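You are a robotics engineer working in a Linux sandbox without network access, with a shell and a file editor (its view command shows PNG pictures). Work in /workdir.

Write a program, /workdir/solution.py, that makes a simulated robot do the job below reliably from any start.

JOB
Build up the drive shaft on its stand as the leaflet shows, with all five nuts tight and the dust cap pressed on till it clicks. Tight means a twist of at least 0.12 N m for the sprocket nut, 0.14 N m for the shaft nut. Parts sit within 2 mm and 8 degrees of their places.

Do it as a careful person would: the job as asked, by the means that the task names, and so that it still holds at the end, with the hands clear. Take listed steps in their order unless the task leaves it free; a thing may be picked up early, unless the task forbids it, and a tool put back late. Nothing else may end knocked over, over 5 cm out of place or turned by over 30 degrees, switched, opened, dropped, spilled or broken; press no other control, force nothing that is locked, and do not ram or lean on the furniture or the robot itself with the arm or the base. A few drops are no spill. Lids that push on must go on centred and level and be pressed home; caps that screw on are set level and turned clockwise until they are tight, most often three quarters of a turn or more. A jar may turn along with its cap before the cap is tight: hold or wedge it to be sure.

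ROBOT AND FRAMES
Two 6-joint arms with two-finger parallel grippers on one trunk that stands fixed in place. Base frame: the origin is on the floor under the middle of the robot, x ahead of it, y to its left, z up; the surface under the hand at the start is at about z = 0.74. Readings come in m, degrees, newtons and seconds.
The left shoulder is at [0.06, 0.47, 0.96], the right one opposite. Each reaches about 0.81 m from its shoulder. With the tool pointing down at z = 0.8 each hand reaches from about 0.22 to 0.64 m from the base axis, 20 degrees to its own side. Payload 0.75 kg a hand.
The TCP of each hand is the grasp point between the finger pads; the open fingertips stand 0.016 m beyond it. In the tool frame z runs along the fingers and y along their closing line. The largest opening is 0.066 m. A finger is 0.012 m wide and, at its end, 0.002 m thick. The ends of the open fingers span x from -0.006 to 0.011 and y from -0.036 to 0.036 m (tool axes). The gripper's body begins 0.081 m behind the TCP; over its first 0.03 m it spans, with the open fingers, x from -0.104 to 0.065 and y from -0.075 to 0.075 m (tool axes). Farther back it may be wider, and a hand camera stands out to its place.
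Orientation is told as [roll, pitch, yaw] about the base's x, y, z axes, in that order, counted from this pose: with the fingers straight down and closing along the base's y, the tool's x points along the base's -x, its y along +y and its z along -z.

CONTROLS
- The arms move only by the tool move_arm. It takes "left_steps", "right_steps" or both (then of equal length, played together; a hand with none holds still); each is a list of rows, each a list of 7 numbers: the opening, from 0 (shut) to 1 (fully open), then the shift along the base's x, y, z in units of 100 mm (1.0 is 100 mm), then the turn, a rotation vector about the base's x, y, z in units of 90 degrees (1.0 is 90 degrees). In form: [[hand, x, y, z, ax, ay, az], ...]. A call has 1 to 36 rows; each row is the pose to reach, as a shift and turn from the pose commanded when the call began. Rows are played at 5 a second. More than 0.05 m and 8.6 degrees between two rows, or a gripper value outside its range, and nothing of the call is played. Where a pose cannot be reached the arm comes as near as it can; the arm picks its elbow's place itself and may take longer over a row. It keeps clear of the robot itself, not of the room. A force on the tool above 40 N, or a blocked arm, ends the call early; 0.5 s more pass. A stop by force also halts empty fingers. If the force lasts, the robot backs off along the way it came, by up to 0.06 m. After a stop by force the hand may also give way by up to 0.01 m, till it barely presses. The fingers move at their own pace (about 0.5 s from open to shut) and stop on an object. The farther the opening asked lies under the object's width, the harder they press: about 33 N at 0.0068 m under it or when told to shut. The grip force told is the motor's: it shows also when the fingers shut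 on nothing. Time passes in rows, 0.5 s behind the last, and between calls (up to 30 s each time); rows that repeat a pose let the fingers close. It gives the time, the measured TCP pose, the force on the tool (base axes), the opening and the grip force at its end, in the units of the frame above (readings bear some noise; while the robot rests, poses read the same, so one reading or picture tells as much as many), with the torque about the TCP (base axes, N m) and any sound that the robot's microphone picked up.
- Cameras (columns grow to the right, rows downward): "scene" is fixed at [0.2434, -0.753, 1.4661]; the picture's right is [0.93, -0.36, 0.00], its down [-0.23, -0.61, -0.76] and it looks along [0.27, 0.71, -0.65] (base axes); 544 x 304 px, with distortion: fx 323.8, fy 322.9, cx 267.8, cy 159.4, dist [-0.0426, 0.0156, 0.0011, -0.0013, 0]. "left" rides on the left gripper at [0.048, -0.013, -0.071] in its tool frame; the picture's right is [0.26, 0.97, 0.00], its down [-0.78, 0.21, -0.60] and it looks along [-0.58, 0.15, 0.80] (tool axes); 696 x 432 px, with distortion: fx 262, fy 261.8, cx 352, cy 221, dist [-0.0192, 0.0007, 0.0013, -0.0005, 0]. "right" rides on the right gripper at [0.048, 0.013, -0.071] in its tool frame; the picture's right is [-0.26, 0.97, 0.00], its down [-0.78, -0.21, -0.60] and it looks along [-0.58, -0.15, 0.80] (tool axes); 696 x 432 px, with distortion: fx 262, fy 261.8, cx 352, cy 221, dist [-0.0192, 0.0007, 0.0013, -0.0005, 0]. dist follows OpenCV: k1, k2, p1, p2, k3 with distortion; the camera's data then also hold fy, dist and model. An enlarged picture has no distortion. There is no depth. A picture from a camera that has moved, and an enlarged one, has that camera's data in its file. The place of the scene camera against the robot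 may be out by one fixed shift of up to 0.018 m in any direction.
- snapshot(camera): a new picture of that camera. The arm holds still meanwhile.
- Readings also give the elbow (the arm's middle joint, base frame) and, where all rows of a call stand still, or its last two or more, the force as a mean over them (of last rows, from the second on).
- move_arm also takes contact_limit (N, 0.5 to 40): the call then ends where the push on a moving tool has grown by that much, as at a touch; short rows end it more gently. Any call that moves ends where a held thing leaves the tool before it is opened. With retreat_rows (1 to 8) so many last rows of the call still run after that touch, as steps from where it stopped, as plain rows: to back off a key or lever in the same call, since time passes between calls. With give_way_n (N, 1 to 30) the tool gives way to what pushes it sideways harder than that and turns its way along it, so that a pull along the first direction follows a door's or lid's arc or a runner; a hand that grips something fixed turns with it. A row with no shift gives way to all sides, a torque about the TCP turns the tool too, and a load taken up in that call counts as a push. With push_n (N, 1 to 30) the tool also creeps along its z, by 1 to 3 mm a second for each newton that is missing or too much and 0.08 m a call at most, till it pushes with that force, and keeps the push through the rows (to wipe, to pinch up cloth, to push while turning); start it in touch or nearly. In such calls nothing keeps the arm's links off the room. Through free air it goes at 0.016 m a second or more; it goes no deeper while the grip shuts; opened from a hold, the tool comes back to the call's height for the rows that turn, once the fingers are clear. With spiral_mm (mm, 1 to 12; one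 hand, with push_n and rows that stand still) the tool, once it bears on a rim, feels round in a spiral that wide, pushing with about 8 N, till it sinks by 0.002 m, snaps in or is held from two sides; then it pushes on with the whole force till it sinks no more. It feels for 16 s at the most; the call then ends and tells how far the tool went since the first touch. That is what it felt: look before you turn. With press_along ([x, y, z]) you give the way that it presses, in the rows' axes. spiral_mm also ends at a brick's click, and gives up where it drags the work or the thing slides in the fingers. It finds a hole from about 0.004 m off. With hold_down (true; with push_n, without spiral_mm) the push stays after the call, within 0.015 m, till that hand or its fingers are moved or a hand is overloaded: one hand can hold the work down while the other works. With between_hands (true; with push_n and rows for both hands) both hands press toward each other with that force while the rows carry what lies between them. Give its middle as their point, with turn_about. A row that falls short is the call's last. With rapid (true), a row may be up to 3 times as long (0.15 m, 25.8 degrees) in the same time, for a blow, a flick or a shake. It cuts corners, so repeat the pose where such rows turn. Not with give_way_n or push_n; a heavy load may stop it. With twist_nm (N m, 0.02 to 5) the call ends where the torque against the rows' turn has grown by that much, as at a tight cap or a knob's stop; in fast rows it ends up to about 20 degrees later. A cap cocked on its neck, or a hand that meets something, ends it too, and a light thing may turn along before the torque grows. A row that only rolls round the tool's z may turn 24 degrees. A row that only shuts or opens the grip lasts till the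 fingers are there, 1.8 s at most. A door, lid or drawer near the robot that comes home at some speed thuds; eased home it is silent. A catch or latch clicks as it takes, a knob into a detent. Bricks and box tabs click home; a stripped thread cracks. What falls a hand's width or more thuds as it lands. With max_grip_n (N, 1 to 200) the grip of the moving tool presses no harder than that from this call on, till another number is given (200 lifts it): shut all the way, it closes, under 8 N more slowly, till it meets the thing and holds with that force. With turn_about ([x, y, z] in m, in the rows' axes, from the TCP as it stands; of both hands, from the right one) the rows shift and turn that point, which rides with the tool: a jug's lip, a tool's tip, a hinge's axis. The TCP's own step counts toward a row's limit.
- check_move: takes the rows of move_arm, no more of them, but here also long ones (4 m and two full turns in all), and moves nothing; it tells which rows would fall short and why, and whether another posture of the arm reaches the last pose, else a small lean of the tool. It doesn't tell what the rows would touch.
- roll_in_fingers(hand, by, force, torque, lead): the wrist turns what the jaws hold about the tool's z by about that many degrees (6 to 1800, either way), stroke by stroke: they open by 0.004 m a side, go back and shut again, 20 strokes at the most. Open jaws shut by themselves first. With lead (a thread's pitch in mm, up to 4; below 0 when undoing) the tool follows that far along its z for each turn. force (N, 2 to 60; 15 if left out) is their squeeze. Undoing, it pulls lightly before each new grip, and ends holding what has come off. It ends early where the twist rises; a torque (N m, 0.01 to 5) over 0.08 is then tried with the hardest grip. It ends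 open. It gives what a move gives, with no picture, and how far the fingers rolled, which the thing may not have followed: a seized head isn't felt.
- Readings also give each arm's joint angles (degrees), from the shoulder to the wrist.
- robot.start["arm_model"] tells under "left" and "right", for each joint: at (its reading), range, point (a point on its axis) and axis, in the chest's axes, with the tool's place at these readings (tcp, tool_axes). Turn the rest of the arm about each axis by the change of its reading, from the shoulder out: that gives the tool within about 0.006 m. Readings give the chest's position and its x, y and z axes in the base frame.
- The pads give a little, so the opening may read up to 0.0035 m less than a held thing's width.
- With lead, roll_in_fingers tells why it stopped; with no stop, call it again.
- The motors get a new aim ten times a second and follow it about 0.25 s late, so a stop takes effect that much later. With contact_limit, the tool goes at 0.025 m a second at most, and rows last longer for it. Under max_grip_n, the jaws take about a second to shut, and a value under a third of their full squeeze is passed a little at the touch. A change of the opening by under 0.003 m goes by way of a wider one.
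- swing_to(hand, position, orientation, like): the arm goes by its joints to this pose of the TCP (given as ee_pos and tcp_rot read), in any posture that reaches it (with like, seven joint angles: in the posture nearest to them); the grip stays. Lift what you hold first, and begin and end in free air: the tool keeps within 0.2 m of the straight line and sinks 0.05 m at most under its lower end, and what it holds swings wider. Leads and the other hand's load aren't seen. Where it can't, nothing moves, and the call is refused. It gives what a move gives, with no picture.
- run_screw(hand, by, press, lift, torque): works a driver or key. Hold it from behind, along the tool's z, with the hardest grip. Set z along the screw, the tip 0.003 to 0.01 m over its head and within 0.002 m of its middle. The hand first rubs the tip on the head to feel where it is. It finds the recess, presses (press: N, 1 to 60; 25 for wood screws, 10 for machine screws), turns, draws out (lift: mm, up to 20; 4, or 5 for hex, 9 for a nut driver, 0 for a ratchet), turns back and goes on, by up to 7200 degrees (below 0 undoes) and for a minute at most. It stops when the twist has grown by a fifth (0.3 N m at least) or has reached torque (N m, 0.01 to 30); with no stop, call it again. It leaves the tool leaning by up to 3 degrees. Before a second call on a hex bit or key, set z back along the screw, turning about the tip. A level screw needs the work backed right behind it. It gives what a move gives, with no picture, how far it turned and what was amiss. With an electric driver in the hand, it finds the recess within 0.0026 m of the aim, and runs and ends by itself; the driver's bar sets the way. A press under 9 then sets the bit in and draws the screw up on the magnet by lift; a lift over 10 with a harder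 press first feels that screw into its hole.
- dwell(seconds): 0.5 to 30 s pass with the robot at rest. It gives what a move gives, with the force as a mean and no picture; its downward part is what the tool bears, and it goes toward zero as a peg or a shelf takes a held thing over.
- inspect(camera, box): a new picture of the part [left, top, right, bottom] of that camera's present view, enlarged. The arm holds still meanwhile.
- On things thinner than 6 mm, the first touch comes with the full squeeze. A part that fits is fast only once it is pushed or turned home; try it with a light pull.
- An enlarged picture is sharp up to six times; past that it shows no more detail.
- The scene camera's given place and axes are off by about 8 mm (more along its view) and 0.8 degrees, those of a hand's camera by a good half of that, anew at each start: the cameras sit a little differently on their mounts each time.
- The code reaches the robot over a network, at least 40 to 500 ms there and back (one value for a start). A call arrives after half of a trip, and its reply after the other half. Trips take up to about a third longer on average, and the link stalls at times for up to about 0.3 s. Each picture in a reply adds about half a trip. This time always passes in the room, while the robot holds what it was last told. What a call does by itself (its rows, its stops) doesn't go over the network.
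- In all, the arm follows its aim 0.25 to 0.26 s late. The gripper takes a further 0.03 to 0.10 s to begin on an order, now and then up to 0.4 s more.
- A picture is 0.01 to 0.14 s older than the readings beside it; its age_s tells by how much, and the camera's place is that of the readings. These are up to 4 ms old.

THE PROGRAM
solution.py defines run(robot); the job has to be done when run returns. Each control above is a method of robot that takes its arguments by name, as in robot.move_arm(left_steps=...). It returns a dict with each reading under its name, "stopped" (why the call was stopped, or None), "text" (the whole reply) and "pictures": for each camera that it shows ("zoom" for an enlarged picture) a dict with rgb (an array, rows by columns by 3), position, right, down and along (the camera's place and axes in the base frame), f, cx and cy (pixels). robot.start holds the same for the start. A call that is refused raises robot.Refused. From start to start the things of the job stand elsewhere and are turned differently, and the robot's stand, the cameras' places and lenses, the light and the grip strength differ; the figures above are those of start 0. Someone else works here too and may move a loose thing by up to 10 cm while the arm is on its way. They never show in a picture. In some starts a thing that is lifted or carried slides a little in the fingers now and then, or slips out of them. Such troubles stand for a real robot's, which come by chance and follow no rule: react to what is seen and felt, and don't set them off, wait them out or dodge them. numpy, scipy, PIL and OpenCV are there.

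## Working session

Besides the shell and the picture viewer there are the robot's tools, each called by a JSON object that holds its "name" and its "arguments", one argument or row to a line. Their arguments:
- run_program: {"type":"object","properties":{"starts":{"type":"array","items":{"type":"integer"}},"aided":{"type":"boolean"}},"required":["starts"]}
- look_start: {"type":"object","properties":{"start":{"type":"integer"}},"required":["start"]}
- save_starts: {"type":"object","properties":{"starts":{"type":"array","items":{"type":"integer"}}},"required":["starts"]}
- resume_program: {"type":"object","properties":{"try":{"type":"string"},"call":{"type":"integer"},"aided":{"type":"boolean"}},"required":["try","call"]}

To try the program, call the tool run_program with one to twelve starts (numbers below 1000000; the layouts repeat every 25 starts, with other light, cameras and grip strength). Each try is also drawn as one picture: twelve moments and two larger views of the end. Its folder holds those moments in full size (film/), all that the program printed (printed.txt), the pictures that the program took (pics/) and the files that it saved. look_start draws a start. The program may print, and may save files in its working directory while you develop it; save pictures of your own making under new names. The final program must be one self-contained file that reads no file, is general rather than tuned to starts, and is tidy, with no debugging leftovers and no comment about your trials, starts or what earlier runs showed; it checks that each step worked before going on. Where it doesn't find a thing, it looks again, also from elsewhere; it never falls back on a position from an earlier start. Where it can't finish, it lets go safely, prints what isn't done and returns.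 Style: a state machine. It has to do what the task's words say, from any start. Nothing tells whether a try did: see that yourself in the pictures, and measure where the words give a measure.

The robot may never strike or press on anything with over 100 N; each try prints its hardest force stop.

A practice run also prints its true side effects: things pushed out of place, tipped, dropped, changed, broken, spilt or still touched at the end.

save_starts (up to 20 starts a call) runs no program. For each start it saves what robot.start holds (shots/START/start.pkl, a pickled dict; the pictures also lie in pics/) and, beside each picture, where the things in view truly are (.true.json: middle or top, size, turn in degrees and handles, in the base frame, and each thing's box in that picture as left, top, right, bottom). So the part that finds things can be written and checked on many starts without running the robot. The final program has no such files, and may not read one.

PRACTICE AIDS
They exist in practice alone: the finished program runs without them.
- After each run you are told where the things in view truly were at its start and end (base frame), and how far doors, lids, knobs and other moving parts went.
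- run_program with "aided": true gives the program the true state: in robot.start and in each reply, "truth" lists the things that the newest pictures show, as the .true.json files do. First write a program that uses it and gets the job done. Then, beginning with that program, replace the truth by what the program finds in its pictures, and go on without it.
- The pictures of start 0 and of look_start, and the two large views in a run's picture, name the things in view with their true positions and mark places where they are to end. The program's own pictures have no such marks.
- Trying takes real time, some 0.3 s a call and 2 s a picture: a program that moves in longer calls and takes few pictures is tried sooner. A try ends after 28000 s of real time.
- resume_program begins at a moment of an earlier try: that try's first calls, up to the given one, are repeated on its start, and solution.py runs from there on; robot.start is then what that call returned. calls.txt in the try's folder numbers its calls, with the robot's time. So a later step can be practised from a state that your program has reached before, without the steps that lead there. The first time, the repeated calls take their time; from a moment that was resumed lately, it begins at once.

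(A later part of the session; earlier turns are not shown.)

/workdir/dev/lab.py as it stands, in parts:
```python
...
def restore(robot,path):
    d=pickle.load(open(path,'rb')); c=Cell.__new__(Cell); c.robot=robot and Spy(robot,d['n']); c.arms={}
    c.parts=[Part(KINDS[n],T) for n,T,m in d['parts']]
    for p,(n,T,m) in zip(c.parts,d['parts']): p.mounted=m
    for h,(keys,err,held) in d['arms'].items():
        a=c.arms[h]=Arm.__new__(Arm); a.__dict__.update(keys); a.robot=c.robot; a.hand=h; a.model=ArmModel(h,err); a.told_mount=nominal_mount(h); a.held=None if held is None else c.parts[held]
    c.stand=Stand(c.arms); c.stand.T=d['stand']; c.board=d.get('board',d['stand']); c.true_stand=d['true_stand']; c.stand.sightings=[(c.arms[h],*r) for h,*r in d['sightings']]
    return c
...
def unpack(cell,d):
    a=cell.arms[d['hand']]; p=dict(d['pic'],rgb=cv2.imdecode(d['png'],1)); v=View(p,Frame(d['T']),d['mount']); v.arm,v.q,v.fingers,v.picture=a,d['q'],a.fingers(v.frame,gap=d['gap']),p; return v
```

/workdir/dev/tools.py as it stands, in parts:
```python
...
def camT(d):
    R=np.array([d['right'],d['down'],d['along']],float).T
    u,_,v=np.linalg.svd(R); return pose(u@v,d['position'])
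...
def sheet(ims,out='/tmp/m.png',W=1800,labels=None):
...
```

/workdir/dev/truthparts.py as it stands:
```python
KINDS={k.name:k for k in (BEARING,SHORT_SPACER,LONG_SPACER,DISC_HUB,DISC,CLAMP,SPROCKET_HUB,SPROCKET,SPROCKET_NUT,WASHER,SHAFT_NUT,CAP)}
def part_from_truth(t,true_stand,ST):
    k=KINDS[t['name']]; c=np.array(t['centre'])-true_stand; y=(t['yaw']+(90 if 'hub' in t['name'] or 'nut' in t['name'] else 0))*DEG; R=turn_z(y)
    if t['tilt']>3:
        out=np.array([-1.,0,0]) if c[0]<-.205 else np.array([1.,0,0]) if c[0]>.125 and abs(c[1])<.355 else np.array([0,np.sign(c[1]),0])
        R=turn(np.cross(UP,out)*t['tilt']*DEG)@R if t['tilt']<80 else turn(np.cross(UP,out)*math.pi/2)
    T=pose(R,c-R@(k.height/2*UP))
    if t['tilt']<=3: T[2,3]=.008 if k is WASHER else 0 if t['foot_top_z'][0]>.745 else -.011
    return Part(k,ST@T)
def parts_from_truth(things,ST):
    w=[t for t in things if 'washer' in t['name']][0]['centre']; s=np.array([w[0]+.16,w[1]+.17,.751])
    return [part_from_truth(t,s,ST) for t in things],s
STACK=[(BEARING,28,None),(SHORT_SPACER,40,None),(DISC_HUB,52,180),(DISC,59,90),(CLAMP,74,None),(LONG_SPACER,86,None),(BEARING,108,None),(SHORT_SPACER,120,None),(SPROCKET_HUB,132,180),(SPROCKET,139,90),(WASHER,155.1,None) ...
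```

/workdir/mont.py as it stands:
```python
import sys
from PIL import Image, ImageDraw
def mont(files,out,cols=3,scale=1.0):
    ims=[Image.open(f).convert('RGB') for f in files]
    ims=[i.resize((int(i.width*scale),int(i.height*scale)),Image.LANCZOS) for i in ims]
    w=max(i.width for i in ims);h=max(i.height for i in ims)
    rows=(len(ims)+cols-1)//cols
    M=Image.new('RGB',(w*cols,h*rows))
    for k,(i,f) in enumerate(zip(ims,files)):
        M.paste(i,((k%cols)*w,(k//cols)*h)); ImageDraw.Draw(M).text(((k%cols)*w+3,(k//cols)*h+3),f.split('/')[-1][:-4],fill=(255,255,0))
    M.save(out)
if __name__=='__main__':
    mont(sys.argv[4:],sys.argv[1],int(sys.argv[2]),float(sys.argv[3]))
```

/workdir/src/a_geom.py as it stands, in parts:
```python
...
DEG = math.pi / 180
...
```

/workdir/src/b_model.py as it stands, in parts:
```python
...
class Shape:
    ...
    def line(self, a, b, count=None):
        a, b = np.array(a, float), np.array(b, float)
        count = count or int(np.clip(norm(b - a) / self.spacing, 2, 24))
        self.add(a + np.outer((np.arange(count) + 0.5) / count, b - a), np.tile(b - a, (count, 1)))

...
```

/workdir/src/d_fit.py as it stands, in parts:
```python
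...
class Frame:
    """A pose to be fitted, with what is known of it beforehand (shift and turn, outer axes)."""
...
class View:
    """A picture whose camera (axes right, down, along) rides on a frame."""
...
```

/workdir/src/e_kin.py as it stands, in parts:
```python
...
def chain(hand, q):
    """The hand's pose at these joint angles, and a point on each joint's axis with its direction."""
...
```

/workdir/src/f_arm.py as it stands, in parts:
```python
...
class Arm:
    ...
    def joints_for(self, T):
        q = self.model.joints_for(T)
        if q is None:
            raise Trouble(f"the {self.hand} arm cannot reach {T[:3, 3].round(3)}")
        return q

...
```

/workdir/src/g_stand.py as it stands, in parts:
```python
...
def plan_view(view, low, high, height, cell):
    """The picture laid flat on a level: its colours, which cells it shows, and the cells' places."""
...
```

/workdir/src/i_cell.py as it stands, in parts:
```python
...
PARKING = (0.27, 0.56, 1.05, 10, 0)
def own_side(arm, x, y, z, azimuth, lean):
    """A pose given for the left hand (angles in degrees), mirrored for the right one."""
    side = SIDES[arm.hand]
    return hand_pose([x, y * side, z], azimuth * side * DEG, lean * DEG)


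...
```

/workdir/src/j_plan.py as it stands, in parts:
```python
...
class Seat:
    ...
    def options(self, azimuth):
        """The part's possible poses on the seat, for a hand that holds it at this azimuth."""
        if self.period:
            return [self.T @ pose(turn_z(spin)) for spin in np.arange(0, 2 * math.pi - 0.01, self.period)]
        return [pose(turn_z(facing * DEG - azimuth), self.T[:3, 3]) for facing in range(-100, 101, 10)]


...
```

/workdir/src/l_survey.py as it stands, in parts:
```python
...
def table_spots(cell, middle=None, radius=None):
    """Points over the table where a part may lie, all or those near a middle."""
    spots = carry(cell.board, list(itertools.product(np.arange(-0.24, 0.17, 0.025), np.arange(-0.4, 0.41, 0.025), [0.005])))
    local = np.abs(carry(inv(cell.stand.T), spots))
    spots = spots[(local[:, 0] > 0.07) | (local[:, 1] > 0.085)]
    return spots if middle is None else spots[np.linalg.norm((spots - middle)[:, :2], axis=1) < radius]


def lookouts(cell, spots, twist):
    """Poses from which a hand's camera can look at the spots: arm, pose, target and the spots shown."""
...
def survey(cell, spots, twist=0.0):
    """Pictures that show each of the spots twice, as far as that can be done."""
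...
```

```bash
cd /workdir; cat dev/x11.py dev/x12.py dev/x14.py dev/x15.py; ls runs | tail -20; ls runs/029_start28; cat runs/029_start28/printed.txt | tail -20; df -h . | tail -1
```

```text
def nut_truth(cell,name='sprocket nut'):
    th=cell.robot.truth['things'] if isinstance(cell.robot.truth,dict) else cell.robot.truth
    return [(((np.array(t['centre'])-cell.true_stand)*1e3).round(1).tolist(),t['yaw'],t['tilt']) for t in th if (name in t['name'] or 'sprocket hub' in t['name']) and t['centre'][2]>.85]
def arc(arm,c,H,a0,a1,step=7.5):
    return [arm.joints_for(turned_about(H,c,[0,0,(a0+s*(a1-a0))*DEG])) for s in eased(abs(a1-a0)/step)]
def run(robot):
    cell=restore(robot,'/workdir/runs/022_start1/n2.pkl'); arm=cell.arms['left']
    c=cell.stand.point(.145)+[.0,.038,0]
    H=pose(None,c)@grip_pose(.011,-10*DEG,30*DEG)
    def show(tag,a,look=False):
        if look: arm.look(c+.01*UP,.03)
        g=turned_about(H,c,[0,0,a*DEG]); print(tag,arm.reply['time_s'],(difference(g,arm.T)*U),'F',arm.force,'M',arm.torque,arm.gap,nut_truth(cell) if look else '')
    def rows(a0,a1,n,step):
        r=[]
        for k in range(n):
            back=arc(arm,c,H,a1,a0,step); fwd=arc(arm,c,H,a0,a1,step)
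            r+=[(fwd[-1],.029)]+[(q,.029) for q in back]+[(back[-1],.029),(back[-1],.006)]+[(q,.006) for q in fwd]+[(fwd[-1],.006)]
        return r
    arm.cycle(rows(0,-60,2,20),rapid=True); show('2x60',-60,True)
    arm.cycle(rows(0,-60,2,24),rapid=True); show('2x60',-60,True)
    arm.set_gap(.006); arm.follow(arc(arm,c,H,-60,-90),learn=False); show('30',-90,True)
    for k in range(4):
        arm.cycle(rows(30,-90,1+(k>1),22),rapid=True); show('120',-90,True)
    save(cell,'n3')
    for k in range(12):
        arm.set_gap(.029); arm.follow(arc(arm,c,H,-90,-30,20),rapid=True); arm.set_gap(.006); show('shut',-30)
        for a in (-50,-70,-90):
            arm.follow(arc(arm,c,H,a+20,a),learn=False); show('  t%d'%k,a,a==-90)
def hi_truth(cell,name):
    th=cell.robot.truth['things'] if isinstance(cell.robot.truth,dict) else cell.robot.truth
    return [(((np.array(t['centre'])-cell.true_stand)*1e3).round(1).tolist(),t['yaw'],t['tilt']) for t in th if name in t['name']]
def arc(arm,c,H,a0,a1,z0,z1,step=7.5):
    return [arm.joints_for(shifted(turned_about(H,c,[0,0,(a0+s*(a1-a0))*DEG]),(z0+s*(z1-z0))*UP)) for s in eased(abs(a1-a0)/step)]
def spin_fit(cell,part,view,shift,tilt):
    was=part.T; R=[]
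    for s in (0,20,40):
        part.T=was@pose(turn_z(s*DEG)); R.append(fit_part(cell,part,[view],shift,tilt,10*DEG))
    part.T=was; print('   spins',[(round(heading(T[:,0])/DEG%60),round(sc,2)) for T,sc in R]); return max(R,key=lambda r:r[1])
def put(cell,arm,part,F,width,depths):
    grip=inv(arm.hold); cost,T,short=F.best(arm,grip,width); 
    goal=T@grip; rise=F.seat.entry-T[2,3]; print(' mount',round(cost,2),short,(arm.joints_for(goal)/DEG).round())
    cell.travel(arm,shifted(goal,(rise+.02)*UP)); top=shifted(goal,(rise+.004)*UP); arm.move(top,.012)
    print(' hold',round(measure_hold(cell,arm),2)); goal=T@inv(arm.hold); top=shifted(goal,(rise+.004)*UP); arm.settle(top,(.7,.7,2))
    for h in depths:
        g=shifted(goal,(rise-h*MM)*UP); arm.move(g,.004,learn=False); print('  down',h,(difference(g,arm.T)*U)[:3],arm.force,'bottom',((arm.T@arm.hold)[2,3]-MAT_TOP)*1e3)
        if cell.robot.last.get('stopped') or arm.force[2]>28 or 'click' in cell.robot.last['text']: break
    arm.look(T[:3,3]+.015*UP,.03); print(hi_truth(cell,part.kind.name)); cell.goal=g
def run(robot):
    cell=restore(robot,'/workdir/runs/020_start1/s139.pkl'); get=lambda k:[p for p in cell.parts if p.kind is k][0]
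    seat=lambda z,tw=0:Seat(cell.stand.T@pose(None,[0,0,z*MM]),None,MAT_TOP+SHAFT_TIP,tw*DEG)
    do(cell,get(WASHER),seat(155.1))
    nut=get(SHAFT_NUT); save(cell,'e0'); F=Fitting(cell,nut,seat(160)); c,take=direct_plan(cell,nut,F); arm=take.arm
    cell.park(cell.other(arm)); cell.travel(arm,drawn_back(take.T@take.grip),take.gaps[0]); nut.T=spin_fit(cell,nut,arm.look(nut.centre,.022),.002,5*DEG)[0]
    do(cell,nut,seat(172,45),lambda *a:put(*a,(1,4,7))); arm=[a for a in cell.arms.values() if a.held][0]
    c=cell.stand.point(.17); H=shifted(cell.goal,.002*UP)
    arm.follow(arc(arm,c,H,0,-45,0,0),learn=False); print(' turned',arm.force,arm.torque,arm.gap); nut.T=arm.T@arm.hold; arm.held=None; nut.mounted=True
    arm.set_gap(.032); arm.move(withdrawn(arm.T,.02),.012); v=arm.look(nut.centre,.025); nut.T,sc=spin_fit(cell,nut,v,.001,2*DEG); print(' nut',(nut.T[:3,3]-cell.stand.point(0))*1e3,hi_truth(cell,'shaft nut'))
    draw('nut',v,[Body(nut.kind.shape,Frame(nut.T))]+v.fingers); save(cell,'e1')
    radial=heading(c-shoulder(arm.hand)); az=radial+60*DEG; flats=heading(nut.T[:,0])+30*DEG; a0=-((az-flats)%(60*DEG))/DEG
    H=pose(None,[*c[:2],nut.T[2,3]])@grip_pose(-.0005,az,35*DEG); z=0
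    print([strain_along(arm,[turned_about(H,c,[0,0,a*DEG])]) for a in (0,-60,-120)],a0)
    arm.move(turned_about(H,c,[0,0,a0*DEG]),.012); arm.set_gap(.008); print(arm.gap); arm.follow(arc(arm,c,H,a0,-120,0,0),learn=False,twist_nm=.2); print(arm.torque,arm.gap)
    pitch=1.5*MM
    for k in range(24):
        r=[]
        for j in range(2):
            back=arc(arm,c,H,-120,0,z,z,24); fwd=arc(arm,c,H,0,-120,z,z-pitch/3,24)
            r+=[(arc(arm,c,H,-121,-120,z,z)[-1],.032)]+[(q,.032) for q in back]+[(back[-1],.032),(back[-1],.008)]+[(q,.008) for q in fwd]+[(fwd[-1],.008)]; z-=pitch/3
        st=arm.cycle(r,rapid=True,twist_nm=.2); print('s',k,len(r),arm.reply['time_s'],arm.force,arm.torque,arm.gap,round((arm.T[2,3]-MAT_TOP)*1e3,1))
        if k%3==0 or st or arm.gap>.0192:
            arm.look(c,.03); t=hi_truth(cell,'shaft nut'); print('   ',t); z=MAT_TOP+t[0][0][2]*MM-.005-nut.T[2,3]
            if t[0][0][2]<164 and (st or arm.gap>.0192): break
    print(arm.reply['text'][:300])
    q0=arm.q.copy(); arm.set_gap(.032); print('after open',(arm.q-q0)/DEG); g=withdrawn(arm.T); arm.move(g,.012); print('withdrawn',difference(g,arm.T)*U)
    nut.T=cell.stand.T@pose(None,[0,0,.158]); save(cell,'e2')
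    cap=get(CAP); log=[]
    for az,dip in ((20,25),(50,60)):
        a=cell.arms['right']; cell.park(cell.arms['left']); cell.travel(a,viewing_pose(a,cap.centre,az*DEG,dip*DEG,.17,0,15*DEG),.066); v=a.look(cap.centre,.025); log.append((v.T,v.picture))
    pickle.dump(log,open('cap.pkl','wb')); print(hi_truth(cell,'cap'))
    do(cell,cap,seat(158),lambda *a:put(*a,(6,12,18,22,27,33,40,48,56)))
    print(cell.robot.last['text'][:200]); save(cell,'e3')
def hi_truth(cell,name):
    th=cell.robot.truth['things'] if isinstance(cell.robot.truth,dict) else cell.robot.truth
    return [(((np.array(t['centre'])-cell.true_stand)*1e3).round(1).tolist(),t['yaw'],t['tilt']) for t in th if name in t['name']]
def arc(arm,c,H,a0,a1,z0,z1,step=7.5):
    return [arm.joints_for(shifted(turned_about(H,c,[0,0,(a0+s*(a1-a0))*DEG]),(z0+s*(z1-z0))*UP)) for s in eased(abs(a1-a0)/step)]
def spin_fit(cell,part,view,shift,tilt):
    was=part.T; R=[]
    for s in (0,20,40):
        part.T=was@pose(turn_z(s*DEG)); R.append(fit_part(cell,part,[view],shift,tilt,10*DEG))
    part.T=was; print('   spins',[(round(heading(T[:,0])/DEG%60),round(sc,2)) for T,sc in R]); return max(R,key=lambda r:r[1])
def put(cell,arm,part,F,width,depths):
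    grip=inv(arm.hold); cost,T,short=F.best(arm,grip,width); 
    goal=T@grip; rise=F.seat.entry-T[2,3]; print(' mount',round(cost,2),short,(arm.joints_for(goal)/DEG).round())
    cell.travel(arm,shifted(goal,(rise+.02)*UP)); top=shifted(goal,(rise+.004)*UP); arm.move(top,.012)
    print(' hold',round(measure_hold(cell,arm),2)); goal=T@inv(arm.hold); top=shifted(goal,(rise+.004)*UP); arm.settle(top,(.7,.7,2))
    for h in depths:
        g=shifted(goal,(rise-h*MM)*UP); arm.move(g,.004,learn=False); print('  down',h,(difference(g,arm.T)*U)[:3],arm.force,'bottom',((arm.T@arm.hold)[2,3]-MAT_TOP)*1e3)
        if cell.robot.last.get('stopped') or arm.force[2]>28 or 'click' in cell.robot.last['text']: break
    arm.look(T[:3,3]+.015*UP,.03); print(hi_truth(cell,part.kind.name)); cell.goal=g
def run(robot):
    cell=restore(robot,'/workdir/runs/025_start1/e2.pkl'); get=lambda k:[p for p in cell.parts if p.kind is k][0]
    S0=cell.stand.T; cell.stand.T=nudged(S0,np.array([.011,.007,0,0,0,-9*DEG]))
    for p in cell.parts:
        if p.mounted: p.T=cell.stand.T@inv(S0)@p.T
    cap=get(CAP); seat=Seat(cell.stand.T@pose(None,[0,0,.158]),None,MAT_TOP+SHAFT_TIP)
    do(cell,cap,seat,lambda *a:put(*a,(6,12,18)))
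    arm=[a for a in cell.arms.values() if a.held][0]
    T=arm.T; arm.set_gap(.038); arm.move(withdrawn(T),.012); arm.held=None
    def look(tag):
        cap.T=seat.T; v=arm.look(cap.centre,.03); T,sc=fit_part(cell,cap,[v],.002,2*DEG); print(tag,(T[:3,3]-cell.stand.point(0))*1e3,sc,hi_truth(cell,'cap')); draw(tag,v,[Body(CAP.shape,Frame(T))]); return T
    T=look('cap0'); top=T[:3,3]+.0222*UP
    H=hand_pose(top,heading(top-shoulder(arm.hand)),25*DEG)@pose(None,[-.005,0,0])
    arm.opening=0; arm.move(shifted(H,.015*UP),.012); arm.move(shifted(H,.004*UP),.012,within=(1.2,1.2,2)); arm.move(H,.004,learn=False); print(difference(H,arm.T)*U,arm.force); save(cell,'e4')
    for F in (5,10,15,19,23,27,31,34):
        arm.push(F,H); print(F,(difference(H,arm.T)*U),arm.force)
        if 'click' in arm.reply['text']: print(arm.reply['text'],list(arm.reply)); break
    arm.push(0,H); print(difference(H,arm.T)*U,arm.force); arm.opening=.5; arm.move(withdrawn(H,.03),.012); look('cap1')
def hi_truth(cell,name):
    th=cell.robot.truth['things'] if isinstance(cell.robot.truth,dict) else cell.robot.truth
    return [(((np.array(t['centre'])-cell.true_stand)*1e3).round(1).tolist(),t['yaw'],t['tilt']) for t in th if name in t['name']]
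def arc(arm,c,H,a0,a1,z0,z1,step=7.5):
    return [arm.joints_for(shifted(turned_about(H,c,[0,0,(a0+s*(a1-a0))*DEG]),(z0+s*(z1-z0))*UP)) for s in eased(abs(a1-a0)/step)]
def spin_fit(cell,part,view,shift,tilt):
    was=part.T; R=[]
    for s in (0,20,40):
        part.T=was@pose(turn_z(s*DEG)); R.append(fit_part(cell,part,[view],shift,tilt,10*DEG))
    part.T=was; print('   spins',[(round(heading(T[:,0])/DEG%60),round(sc,2)) for T,sc in R]); return max(R,key=lambda r:r[1])
def put(cell,arm,part,F,width,depths):
    grip=inv(arm.hold); cost,T,short=F.best(arm,grip,width); 
    goal=T@grip; rise=F.seat.entry-T[2,3]; print(' mount',round(cost,2),short,(arm.joints_for(goal)/DEG).round())
    cell.travel(arm,shifted(goal,(rise+.02)*UP)); top=shifted(goal,(rise+.004)*UP); arm.move(top,.012)
    print(' hold',round(measure_hold(cell,arm),2)); goal=T@inv(arm.hold); top=shifted(goal,(rise+.004)*UP); arm.settle(top,(.7,.7,2))
    for h in depths:
        g=shifted(goal,(rise-h*MM)*UP); arm.move(g,.004,learn=False); print('  down',h,(difference(g,arm.T)*U)[:3],arm.force,'bottom',((arm.T@arm.hold)[2,3]-MAT_TOP)*1e3)
        if cell.robot.last.get('stopped') or arm.force[2]>28 or 'click' in cell.robot.last['text']: break
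    arm.look(T[:3,3]+.015*UP,.03); print(hi_truth(cell,part.kind.name)); cell.goal=g
def run(robot):
    cell=restore(robot,'/workdir/runs/025_start1/e2.pkl'); get=lambda k:[p for p in cell.parts if p.kind is k][0]
    S0=cell.stand.T; cell.stand.T=nudged(S0,np.array([.011,.007,0,0,0,-9*DEG]))
    for p in cell.parts:
        if p.mounted: p.T=cell.stand.T@inv(S0)@p.T
    cap=get(CAP); seat=Seat(cell.stand.T@pose(None,[0,0,.158]),None,MAT_TOP+SHAFT_TIP)
    do(cell,cap,seat,lambda *a:put(*a,(6,12,18)))
    arm=[a for a in cell.arms.values() if a.held][0]; H=arm.T
    def show(tag,look=False):
        t=''
        if look:
            arm.look(cap.centre if 0 else seat.T[:3,3]+.01*UP,.03); th=cell.robot.truth; th=th['things'] if isinstance(th,dict) else th; t=[(x['centre'],x['foot_top_z'],x['size'],x['tilt']) for x in th if 'cap' in x['name']]
        print(tag,round(((arm.T@arm.hold)[2,3]-MAT_TOP)*1e3,2),difference(H,arm.T)*U,arm.force,t)
    show('start',True); save(cell,'c0')
    for F in (2,5,8,12,16): arm.push(F,H); show('push %d'%F,F in (5,16))
    arm.push(0,H); show('relax')
    for F in (-3,-6): arm.push(F,shifted(H,.003*UP)); show('pull %d'%F,True)
    arm.move(H,.004,learn=False); show('back')
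    for a in (30,-30,0):
        H2=turned_about(H,seat.T[:3,3],[0,0,a*DEG]); arm.push(0,H2); arm.push(10,H2); show('turn %d'%a,True)
    arm.push(0,H); arm.set_gap(.038); arm.move(withdrawn(H),.012); show('end',True)
021_start1
022_start1
023_start1
024_start1
025_start1
026_start1
027_start1
028_start1
029_start25
029_start26
029_start27
029_start28
029_start29
029_start30
029_start31
029_start32
029_start33
029_start34
029_start35
029_start36
cal.pkl
calls.txt
film
film.png
pics
printed.txt
solution.py
    survey(cell,table_spots(cell))
    ~~~~~~^^^^^^^^^^^^^^^^^^^^^^^^
  File "solution.py", line 1699, in survey
    cell.travel(arm, T, FULL_OPENING)
    ~~~~~~~~~~~^^^^^^^^^^^^^^^^^^^^^^
  File "solution.py", line 1329, in travel
    raise Trouble(f"the {arm.hand} arm was stopped on its way: {stopped}")
<run_path>.Trouble: the left arm was stopped on its way: stopped in row 4 (left hand): the arm was blocked (upper arm on something outside); the commanded pose is now the measured one

During handling of the above exception, another exception occurred:

Traceback (most recent call last):
  File "solution.py", line 1786, in run
    pickle.dump((log,things),open('log.pkl','wb'))
                     ^^^^^^
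UnboundLocalError: cannot access local variable 'things' where it is not associated with a value
/dev/vda        252G  2.5G   79G   4% /
```

```bash
cd /workdir; tail -8 runs/029_start28/calls.txt | cut -c1-700; ls runs/029_start28/film runs/029_start28/pics | tail -40
```

```text
40 76.4 s inspect
41 79.1 s move_arm
42 79.1 s inspect
43 80.8 s move_arm
44 80.8 s inspect
45 83.0 s move_arm
46 83.1 s inspect
47 84.6 s move_arm
004_zoom.json
004_zoom.png
009_zoom.json
009_zoom.png
013_left.json
013_left.png
015_zoom.json
015_zoom.png
018_zoom.json
018_zoom.png
020_zoom.json
020_zoom.png
023_zoom.json
023_zoom.png
025_zoom.json
025_zoom.png
029_right.json
029_right.png
032_zoom.json
032_zoom.png
034_zoom.json
034_zoom.png
037_zoom.json
037_zoom.png
039_zoom.json
039_zoom.png
042_zoom.json
042_zoom.png
046_zoom.json
046_zoom.png
049_zoom.json
049_zoom.png
051_zoom.json
051_zoom.png
054_zoom.json
054_zoom.png
056_zoom.json
056_zoom.png
058_zoom.json
058_zoom.png
```

View /workdir/runs/029_start28/film.png

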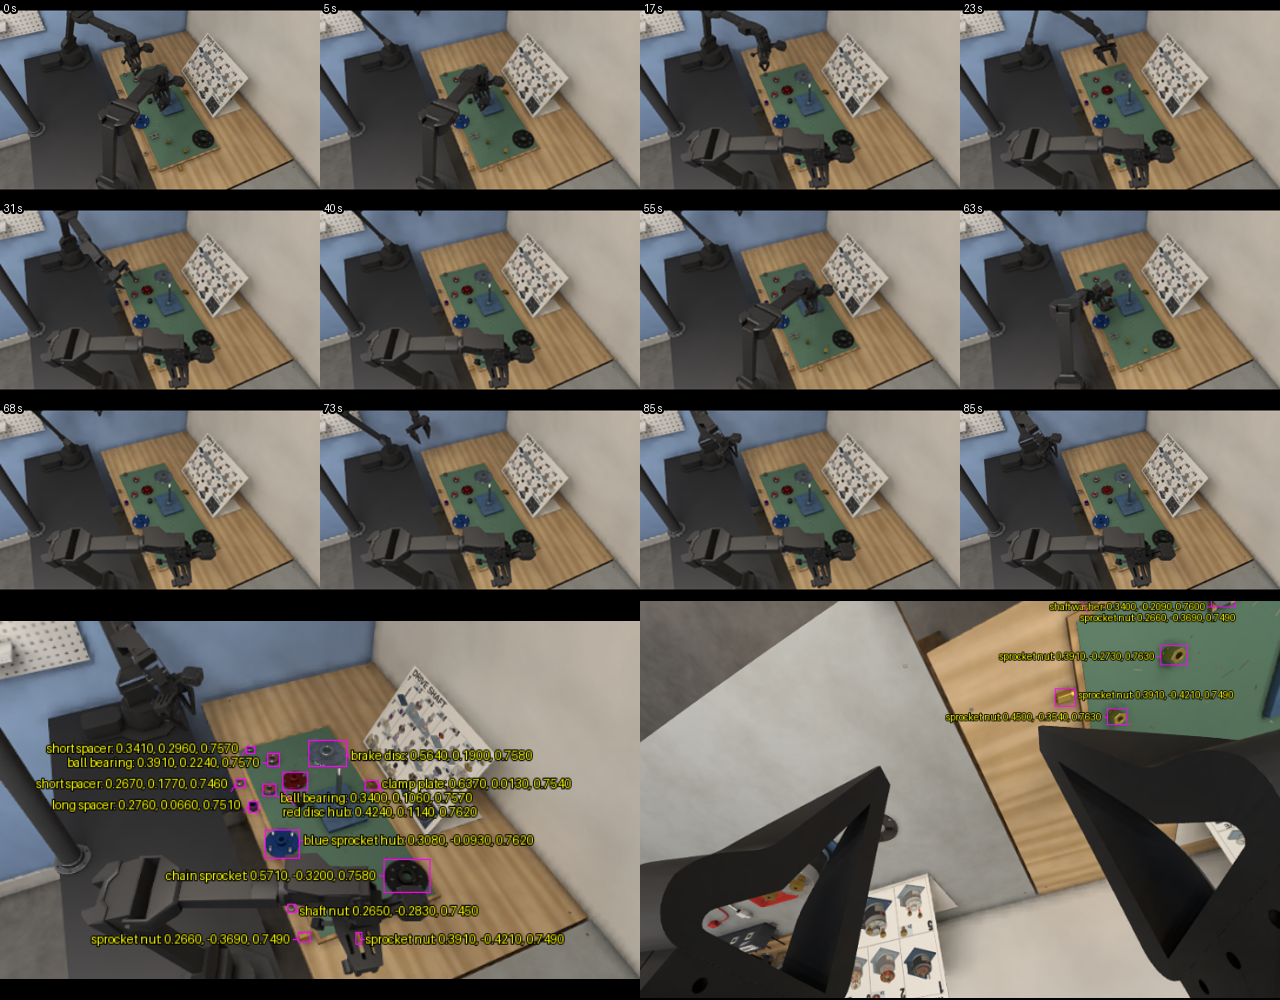

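```bash
cd /workdir; cat > dev/base.py <<'E'
exec(open('/workdir/dev/tools.py').read()); exec(open('/workdir/dev/truthparts.py').read()); exec(open('/workdir/dev/lab.py').read())
E
cat > /tmp/a.py <<'E'
exec(open('/workdir/dev/base.py').read())
c=restore(None,'/workdir/runs/029_start28/cal.pkl')
spots=table_spots(c); options=lookouts(c,spots,0); need=np.ones(len(spots)); chosen=[]
while options and len(chosen) < 14:
    best = max(range(len(options)), key=lambda k: need[options[k][3]].sum())
    if len(chosen) > 1 and need[options[best][3]].sum() < 3.5: break
    chosen.append(options.pop(best)); need[chosen[-1][3]] = np.where(need[chosen[-1][3]] == 1, 0.3, 0)
for a,T,t,s in chosen:
    q=a.joints_for(T); print(a.hand,t,(q/DEG).round(),chain(a.hand,q)[1][2],chain(a.hand,q)[1][3])
for a in c.arms.values():
    q=a.joints_for(own_side(a,*PARKING)); print('park',(q/DEG).round(),chain(a.hand,q)[1][2])
E
python3 /tmp/a.py; ls runs/029_start28/film; python3 mont.py /tmp/m.png 3 1 shots/{0,1,2,3,4,5,6,7,8,9,10,11}/pics/000_scene.png
```

```text
left [0.46 0.21 0.76] [-15.  -5. 114. -20.  55.  53.] [0.09 0.46 1.26] [0.37 0.39 1.16]
right [ 0.41 -0.21  0.76] [ 52. -15. 126. -17.  53.  46.] [ 0.05 -0.49  1.27] [ 0.22 -0.26  1.16]
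left [0.31 0.11 0.76] [-70. -15. 125.  14.  54. -45.] [0.05 0.49 1.27] [0.15 0.22 1.17]
right [ 0.55 -0.29  0.76] [  6.   5. 103.  16.  55. -50.] [ 0.15 -0.46  1.25] [ 0.43 -0.43  1.16]
right [ 0.35 -0.29  0.76] [ 55. -31. 138. -19.  58.  53.] [-0.   -0.56  1.25] [ 0.17 -0.32  1.16]
left [0.56 0.21 0.76] [-37.   7.  99.  12.  55. -39.] [0.14 0.41 1.25] [0.37 0.24 1.17]
left [0.31 0.29 0.76] [ -1. -35. 140. -23.  65.  69.] [-0.07  0.47  1.24] [0.23 0.47 1.16]
left [ 0.41 -0.04  0.76] [-43.  20.  81. -17.  62.  45.] [0.18 0.36 1.22] [0.39 0.16 1.17]
right [ 0.58 -0.04  0.76] [ 30.  34.  59.  13.  68. -41.] [ 0.25 -0.36  1.17] [ 0.51 -0.22  1.16]
right [ 0.25 -0.26  0.76] [ 51. -25. 126.  -2.  73.  27.] [ 0.01 -0.53  1.26] [ 0.2 -0.3  1.2]
right [ 0.55 -0.29  0.76] [ 32.   2. 107. -16.  53.  41.] [ 0.12 -0.43  1.26] [ 0.36 -0.28  1.16]
left [0.26 0.19 0.76] [-77. -33. 138.  15.  60. -52.] [0.04 0.58 1.24] [0.1  0.3  1.17]
left [ 0.31 -0.04  0.76] [-74.   8.  98.  12.  56. -39.] [0.09 0.37 1.25] [0.17 0.1  1.17]
left [0.56 0.06 0.76] [-47.  23.  77.  10.  62. -35.] [0.18 0.35 1.21] [0.38 0.13 1.17]
park [ 24. -24. 113.  -3.  91.  16.] [-0.    0.44  1.26]
park [-23. -24. 112.  -0.  91. -15.] [-0.   -0.44  1.26]
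00_0s.png
01_5s.png
02_17s.png
03_23s.png
04_31s.png
05_40s.png
06_55s.png
07_63s.png
08_68s.png
09_73s.png
10_85s.png
11_85s.png
```

View /tmp/m.png

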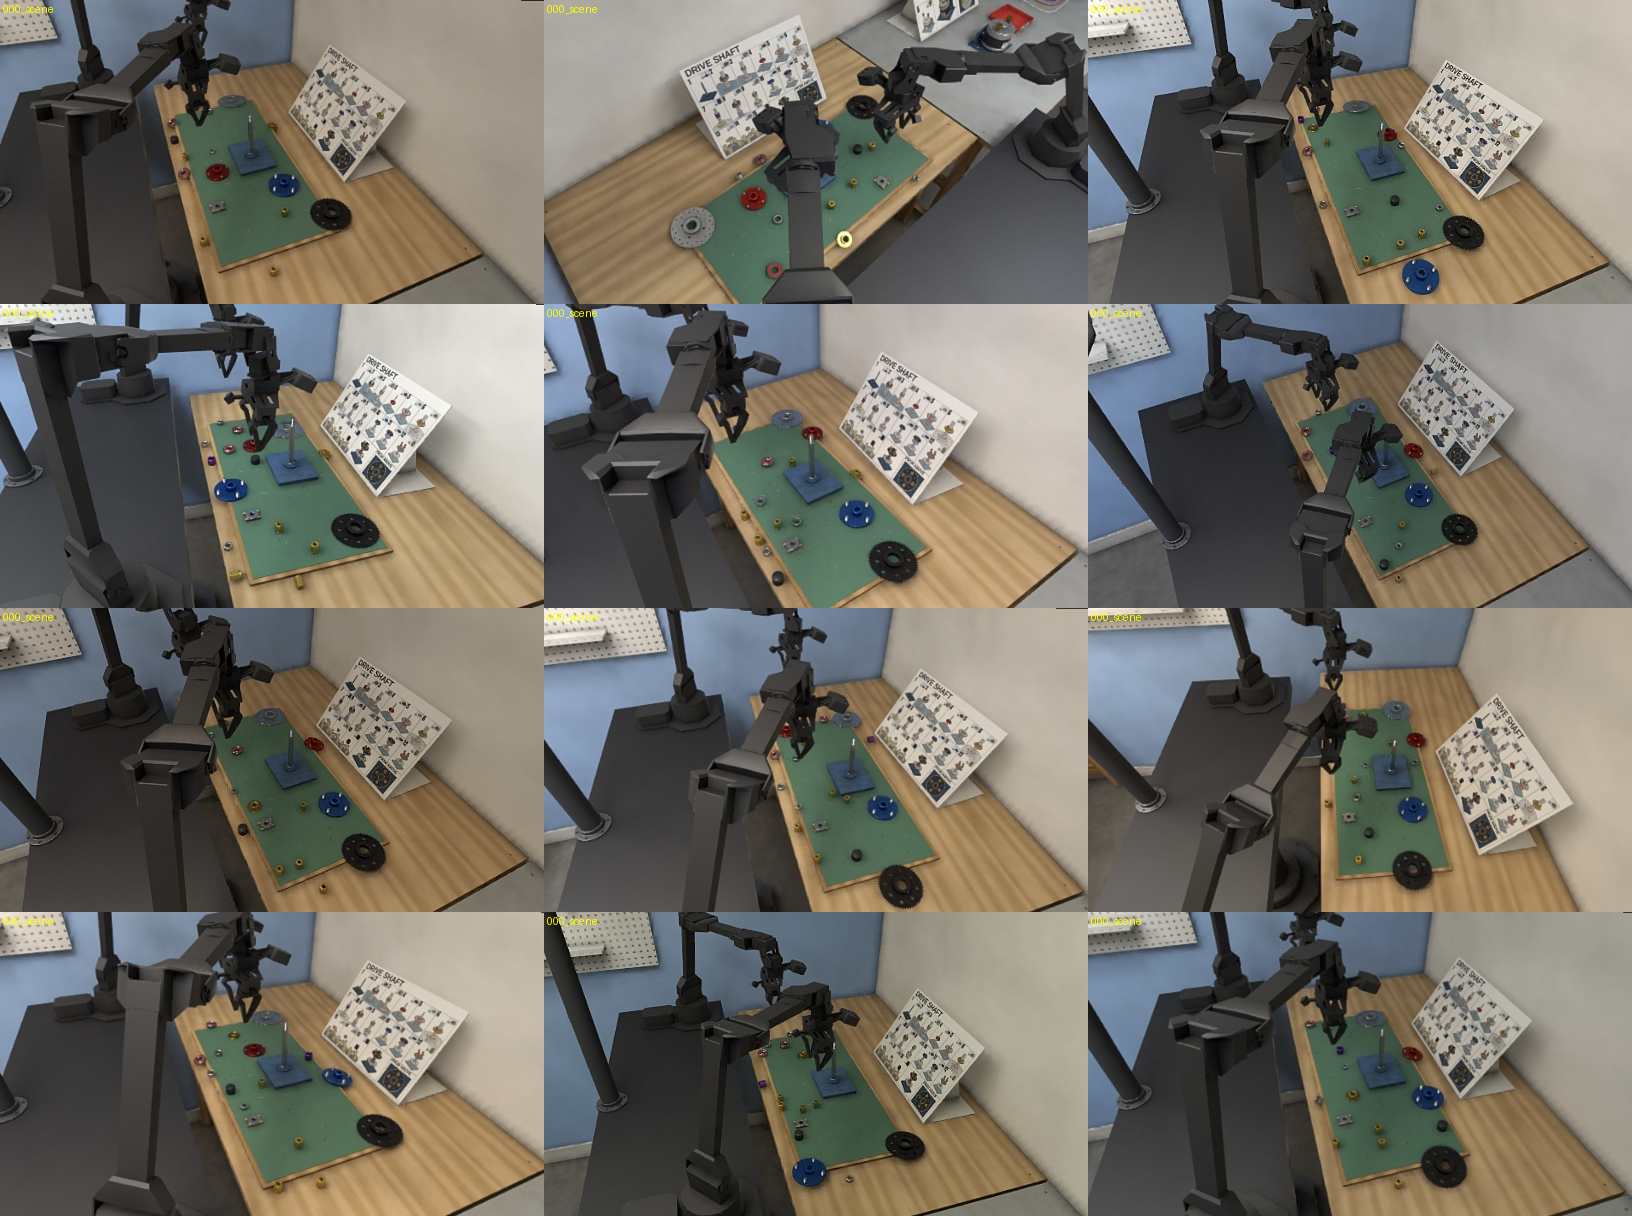

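```bash
cd /workdir; cat > /tmp/a.py <<'E'
exec(open('/workdir/dev/base.py').read())
ims=[]
for s in range(12):
    p=pic(f'/workdir/shots/{s}/pics/000_scene.png'); v=View(p,Frame(camT(p)))
    col,sh,pl=plan_view(v,(0.2,0.3),(1.1,0.95),0.74,0.002); im=(col*sh[...,None]).astype(np.uint8)[::-1,::-1].copy()
    for y in (.5,.6,.7,.8): cv2.line(im,(int((.95-y)/.002),0),(int((.95-y)/.002),450),(255,0,255),1); cv2.putText(im,str(y),(int((.95-y)/.002),440),0,.4,(255,255,0))
    for x in (.8,.9,1.0): cv2.line(im,(0,int((1.1-x)/.002)),(325,int((1.1-x)/.002)),(0,255,255),1); cv2.putText(im,str(x),(290,int((1.1-x)/.002)),0,.4,(255,255,0))
    ims.append(im)
sheet(ims,W=1960,labels=list(range(12)))
E
python3 /tmp/a.py
```

```text
(no output)
```

View /tmp/m.png

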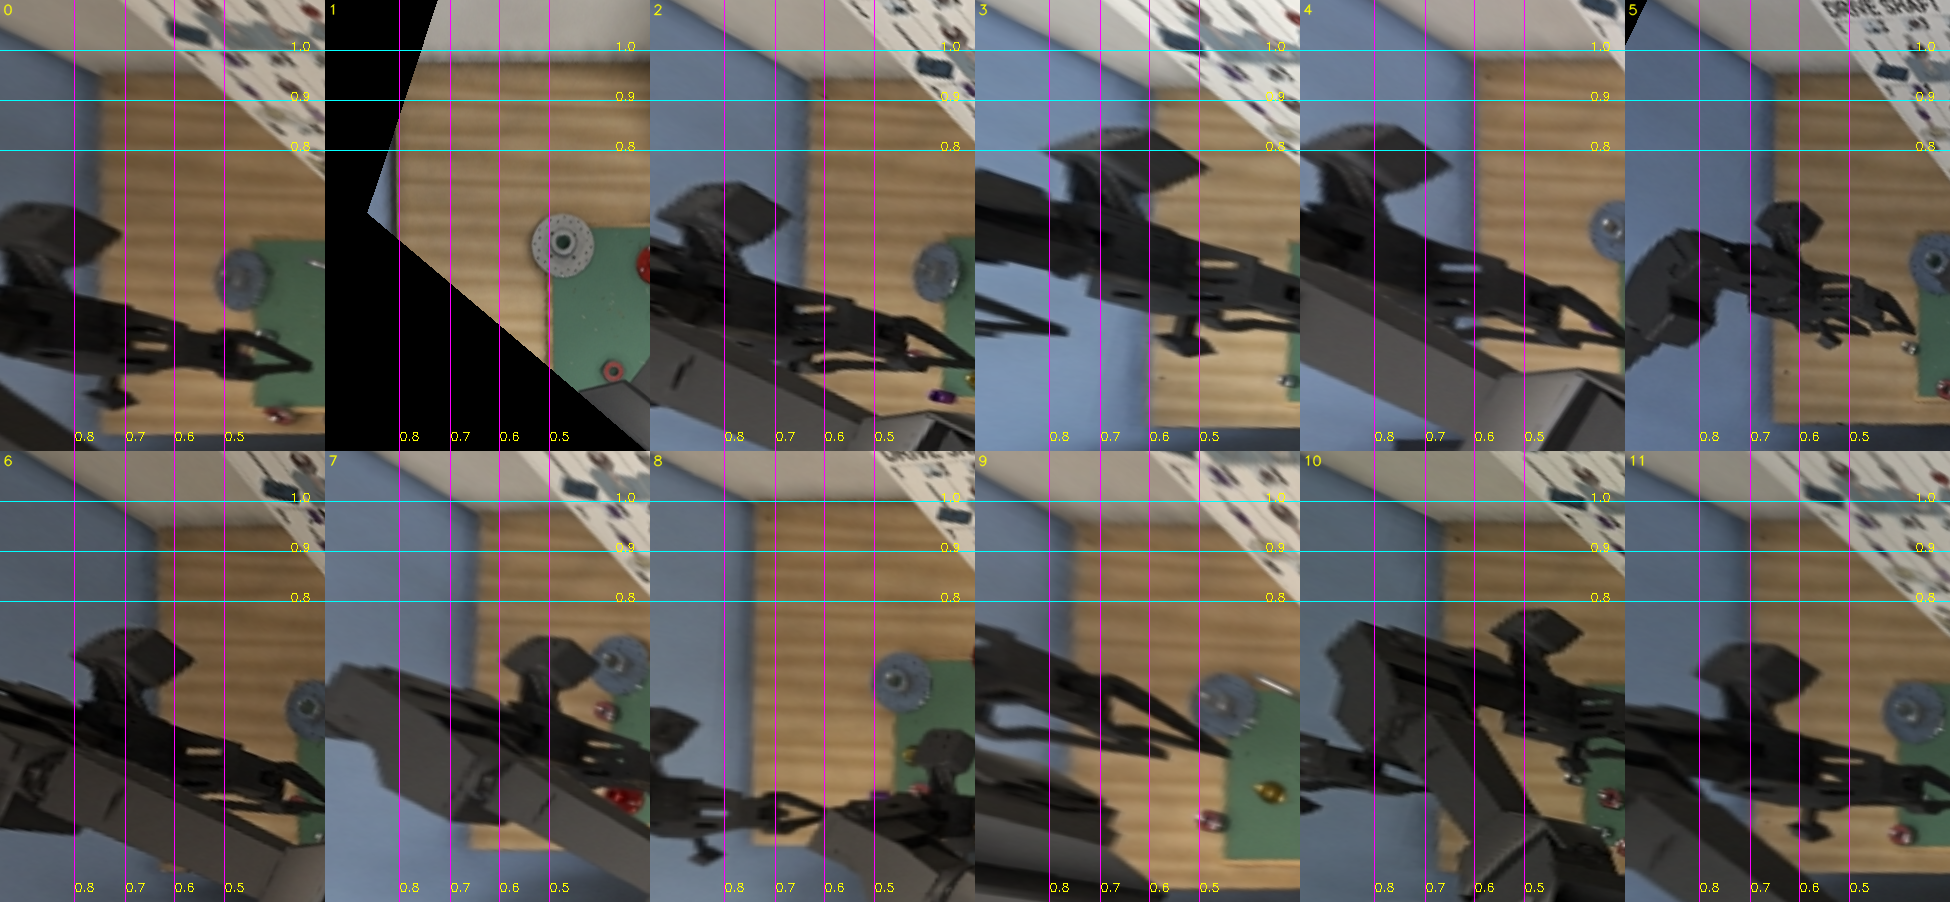

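```bash
cd /workdir
cat > dev/data.py <<'E'
exec(open('/workdir/dev/base.py').read())
STARTS=[25,26,27,29,30,31,32,33,34,35,36]
def load(s):
    c=restore(None,f'/workdir/runs/029_start{s}/survey.pkl'); log,things=pickle.load(open(f'/workdir/runs/029_start{s}/log.pkl','rb'))
    c.true_parts=c.parts; c.parts=[]
    return c,[unpack(c,d) for d in log if d['tag']=='survey'],{d['tag']:unpack(c,d) for d in log if d['tag']!='survey'},things
E
cat > /tmp/a.py <<'E'
exec(open('/workdir/dev/data.py').read())
c,V,C,th=load(int(sys.argv[1])); print(len(V))
sheet([cv2.resize(v.rgb,None,fx=.72,fy=.72,interpolation=cv2.INTER_AREA) for v in V],W=2010,labels=list(range(len(V))))
E
python3 /tmp/a.py 29
```

```text
14
```

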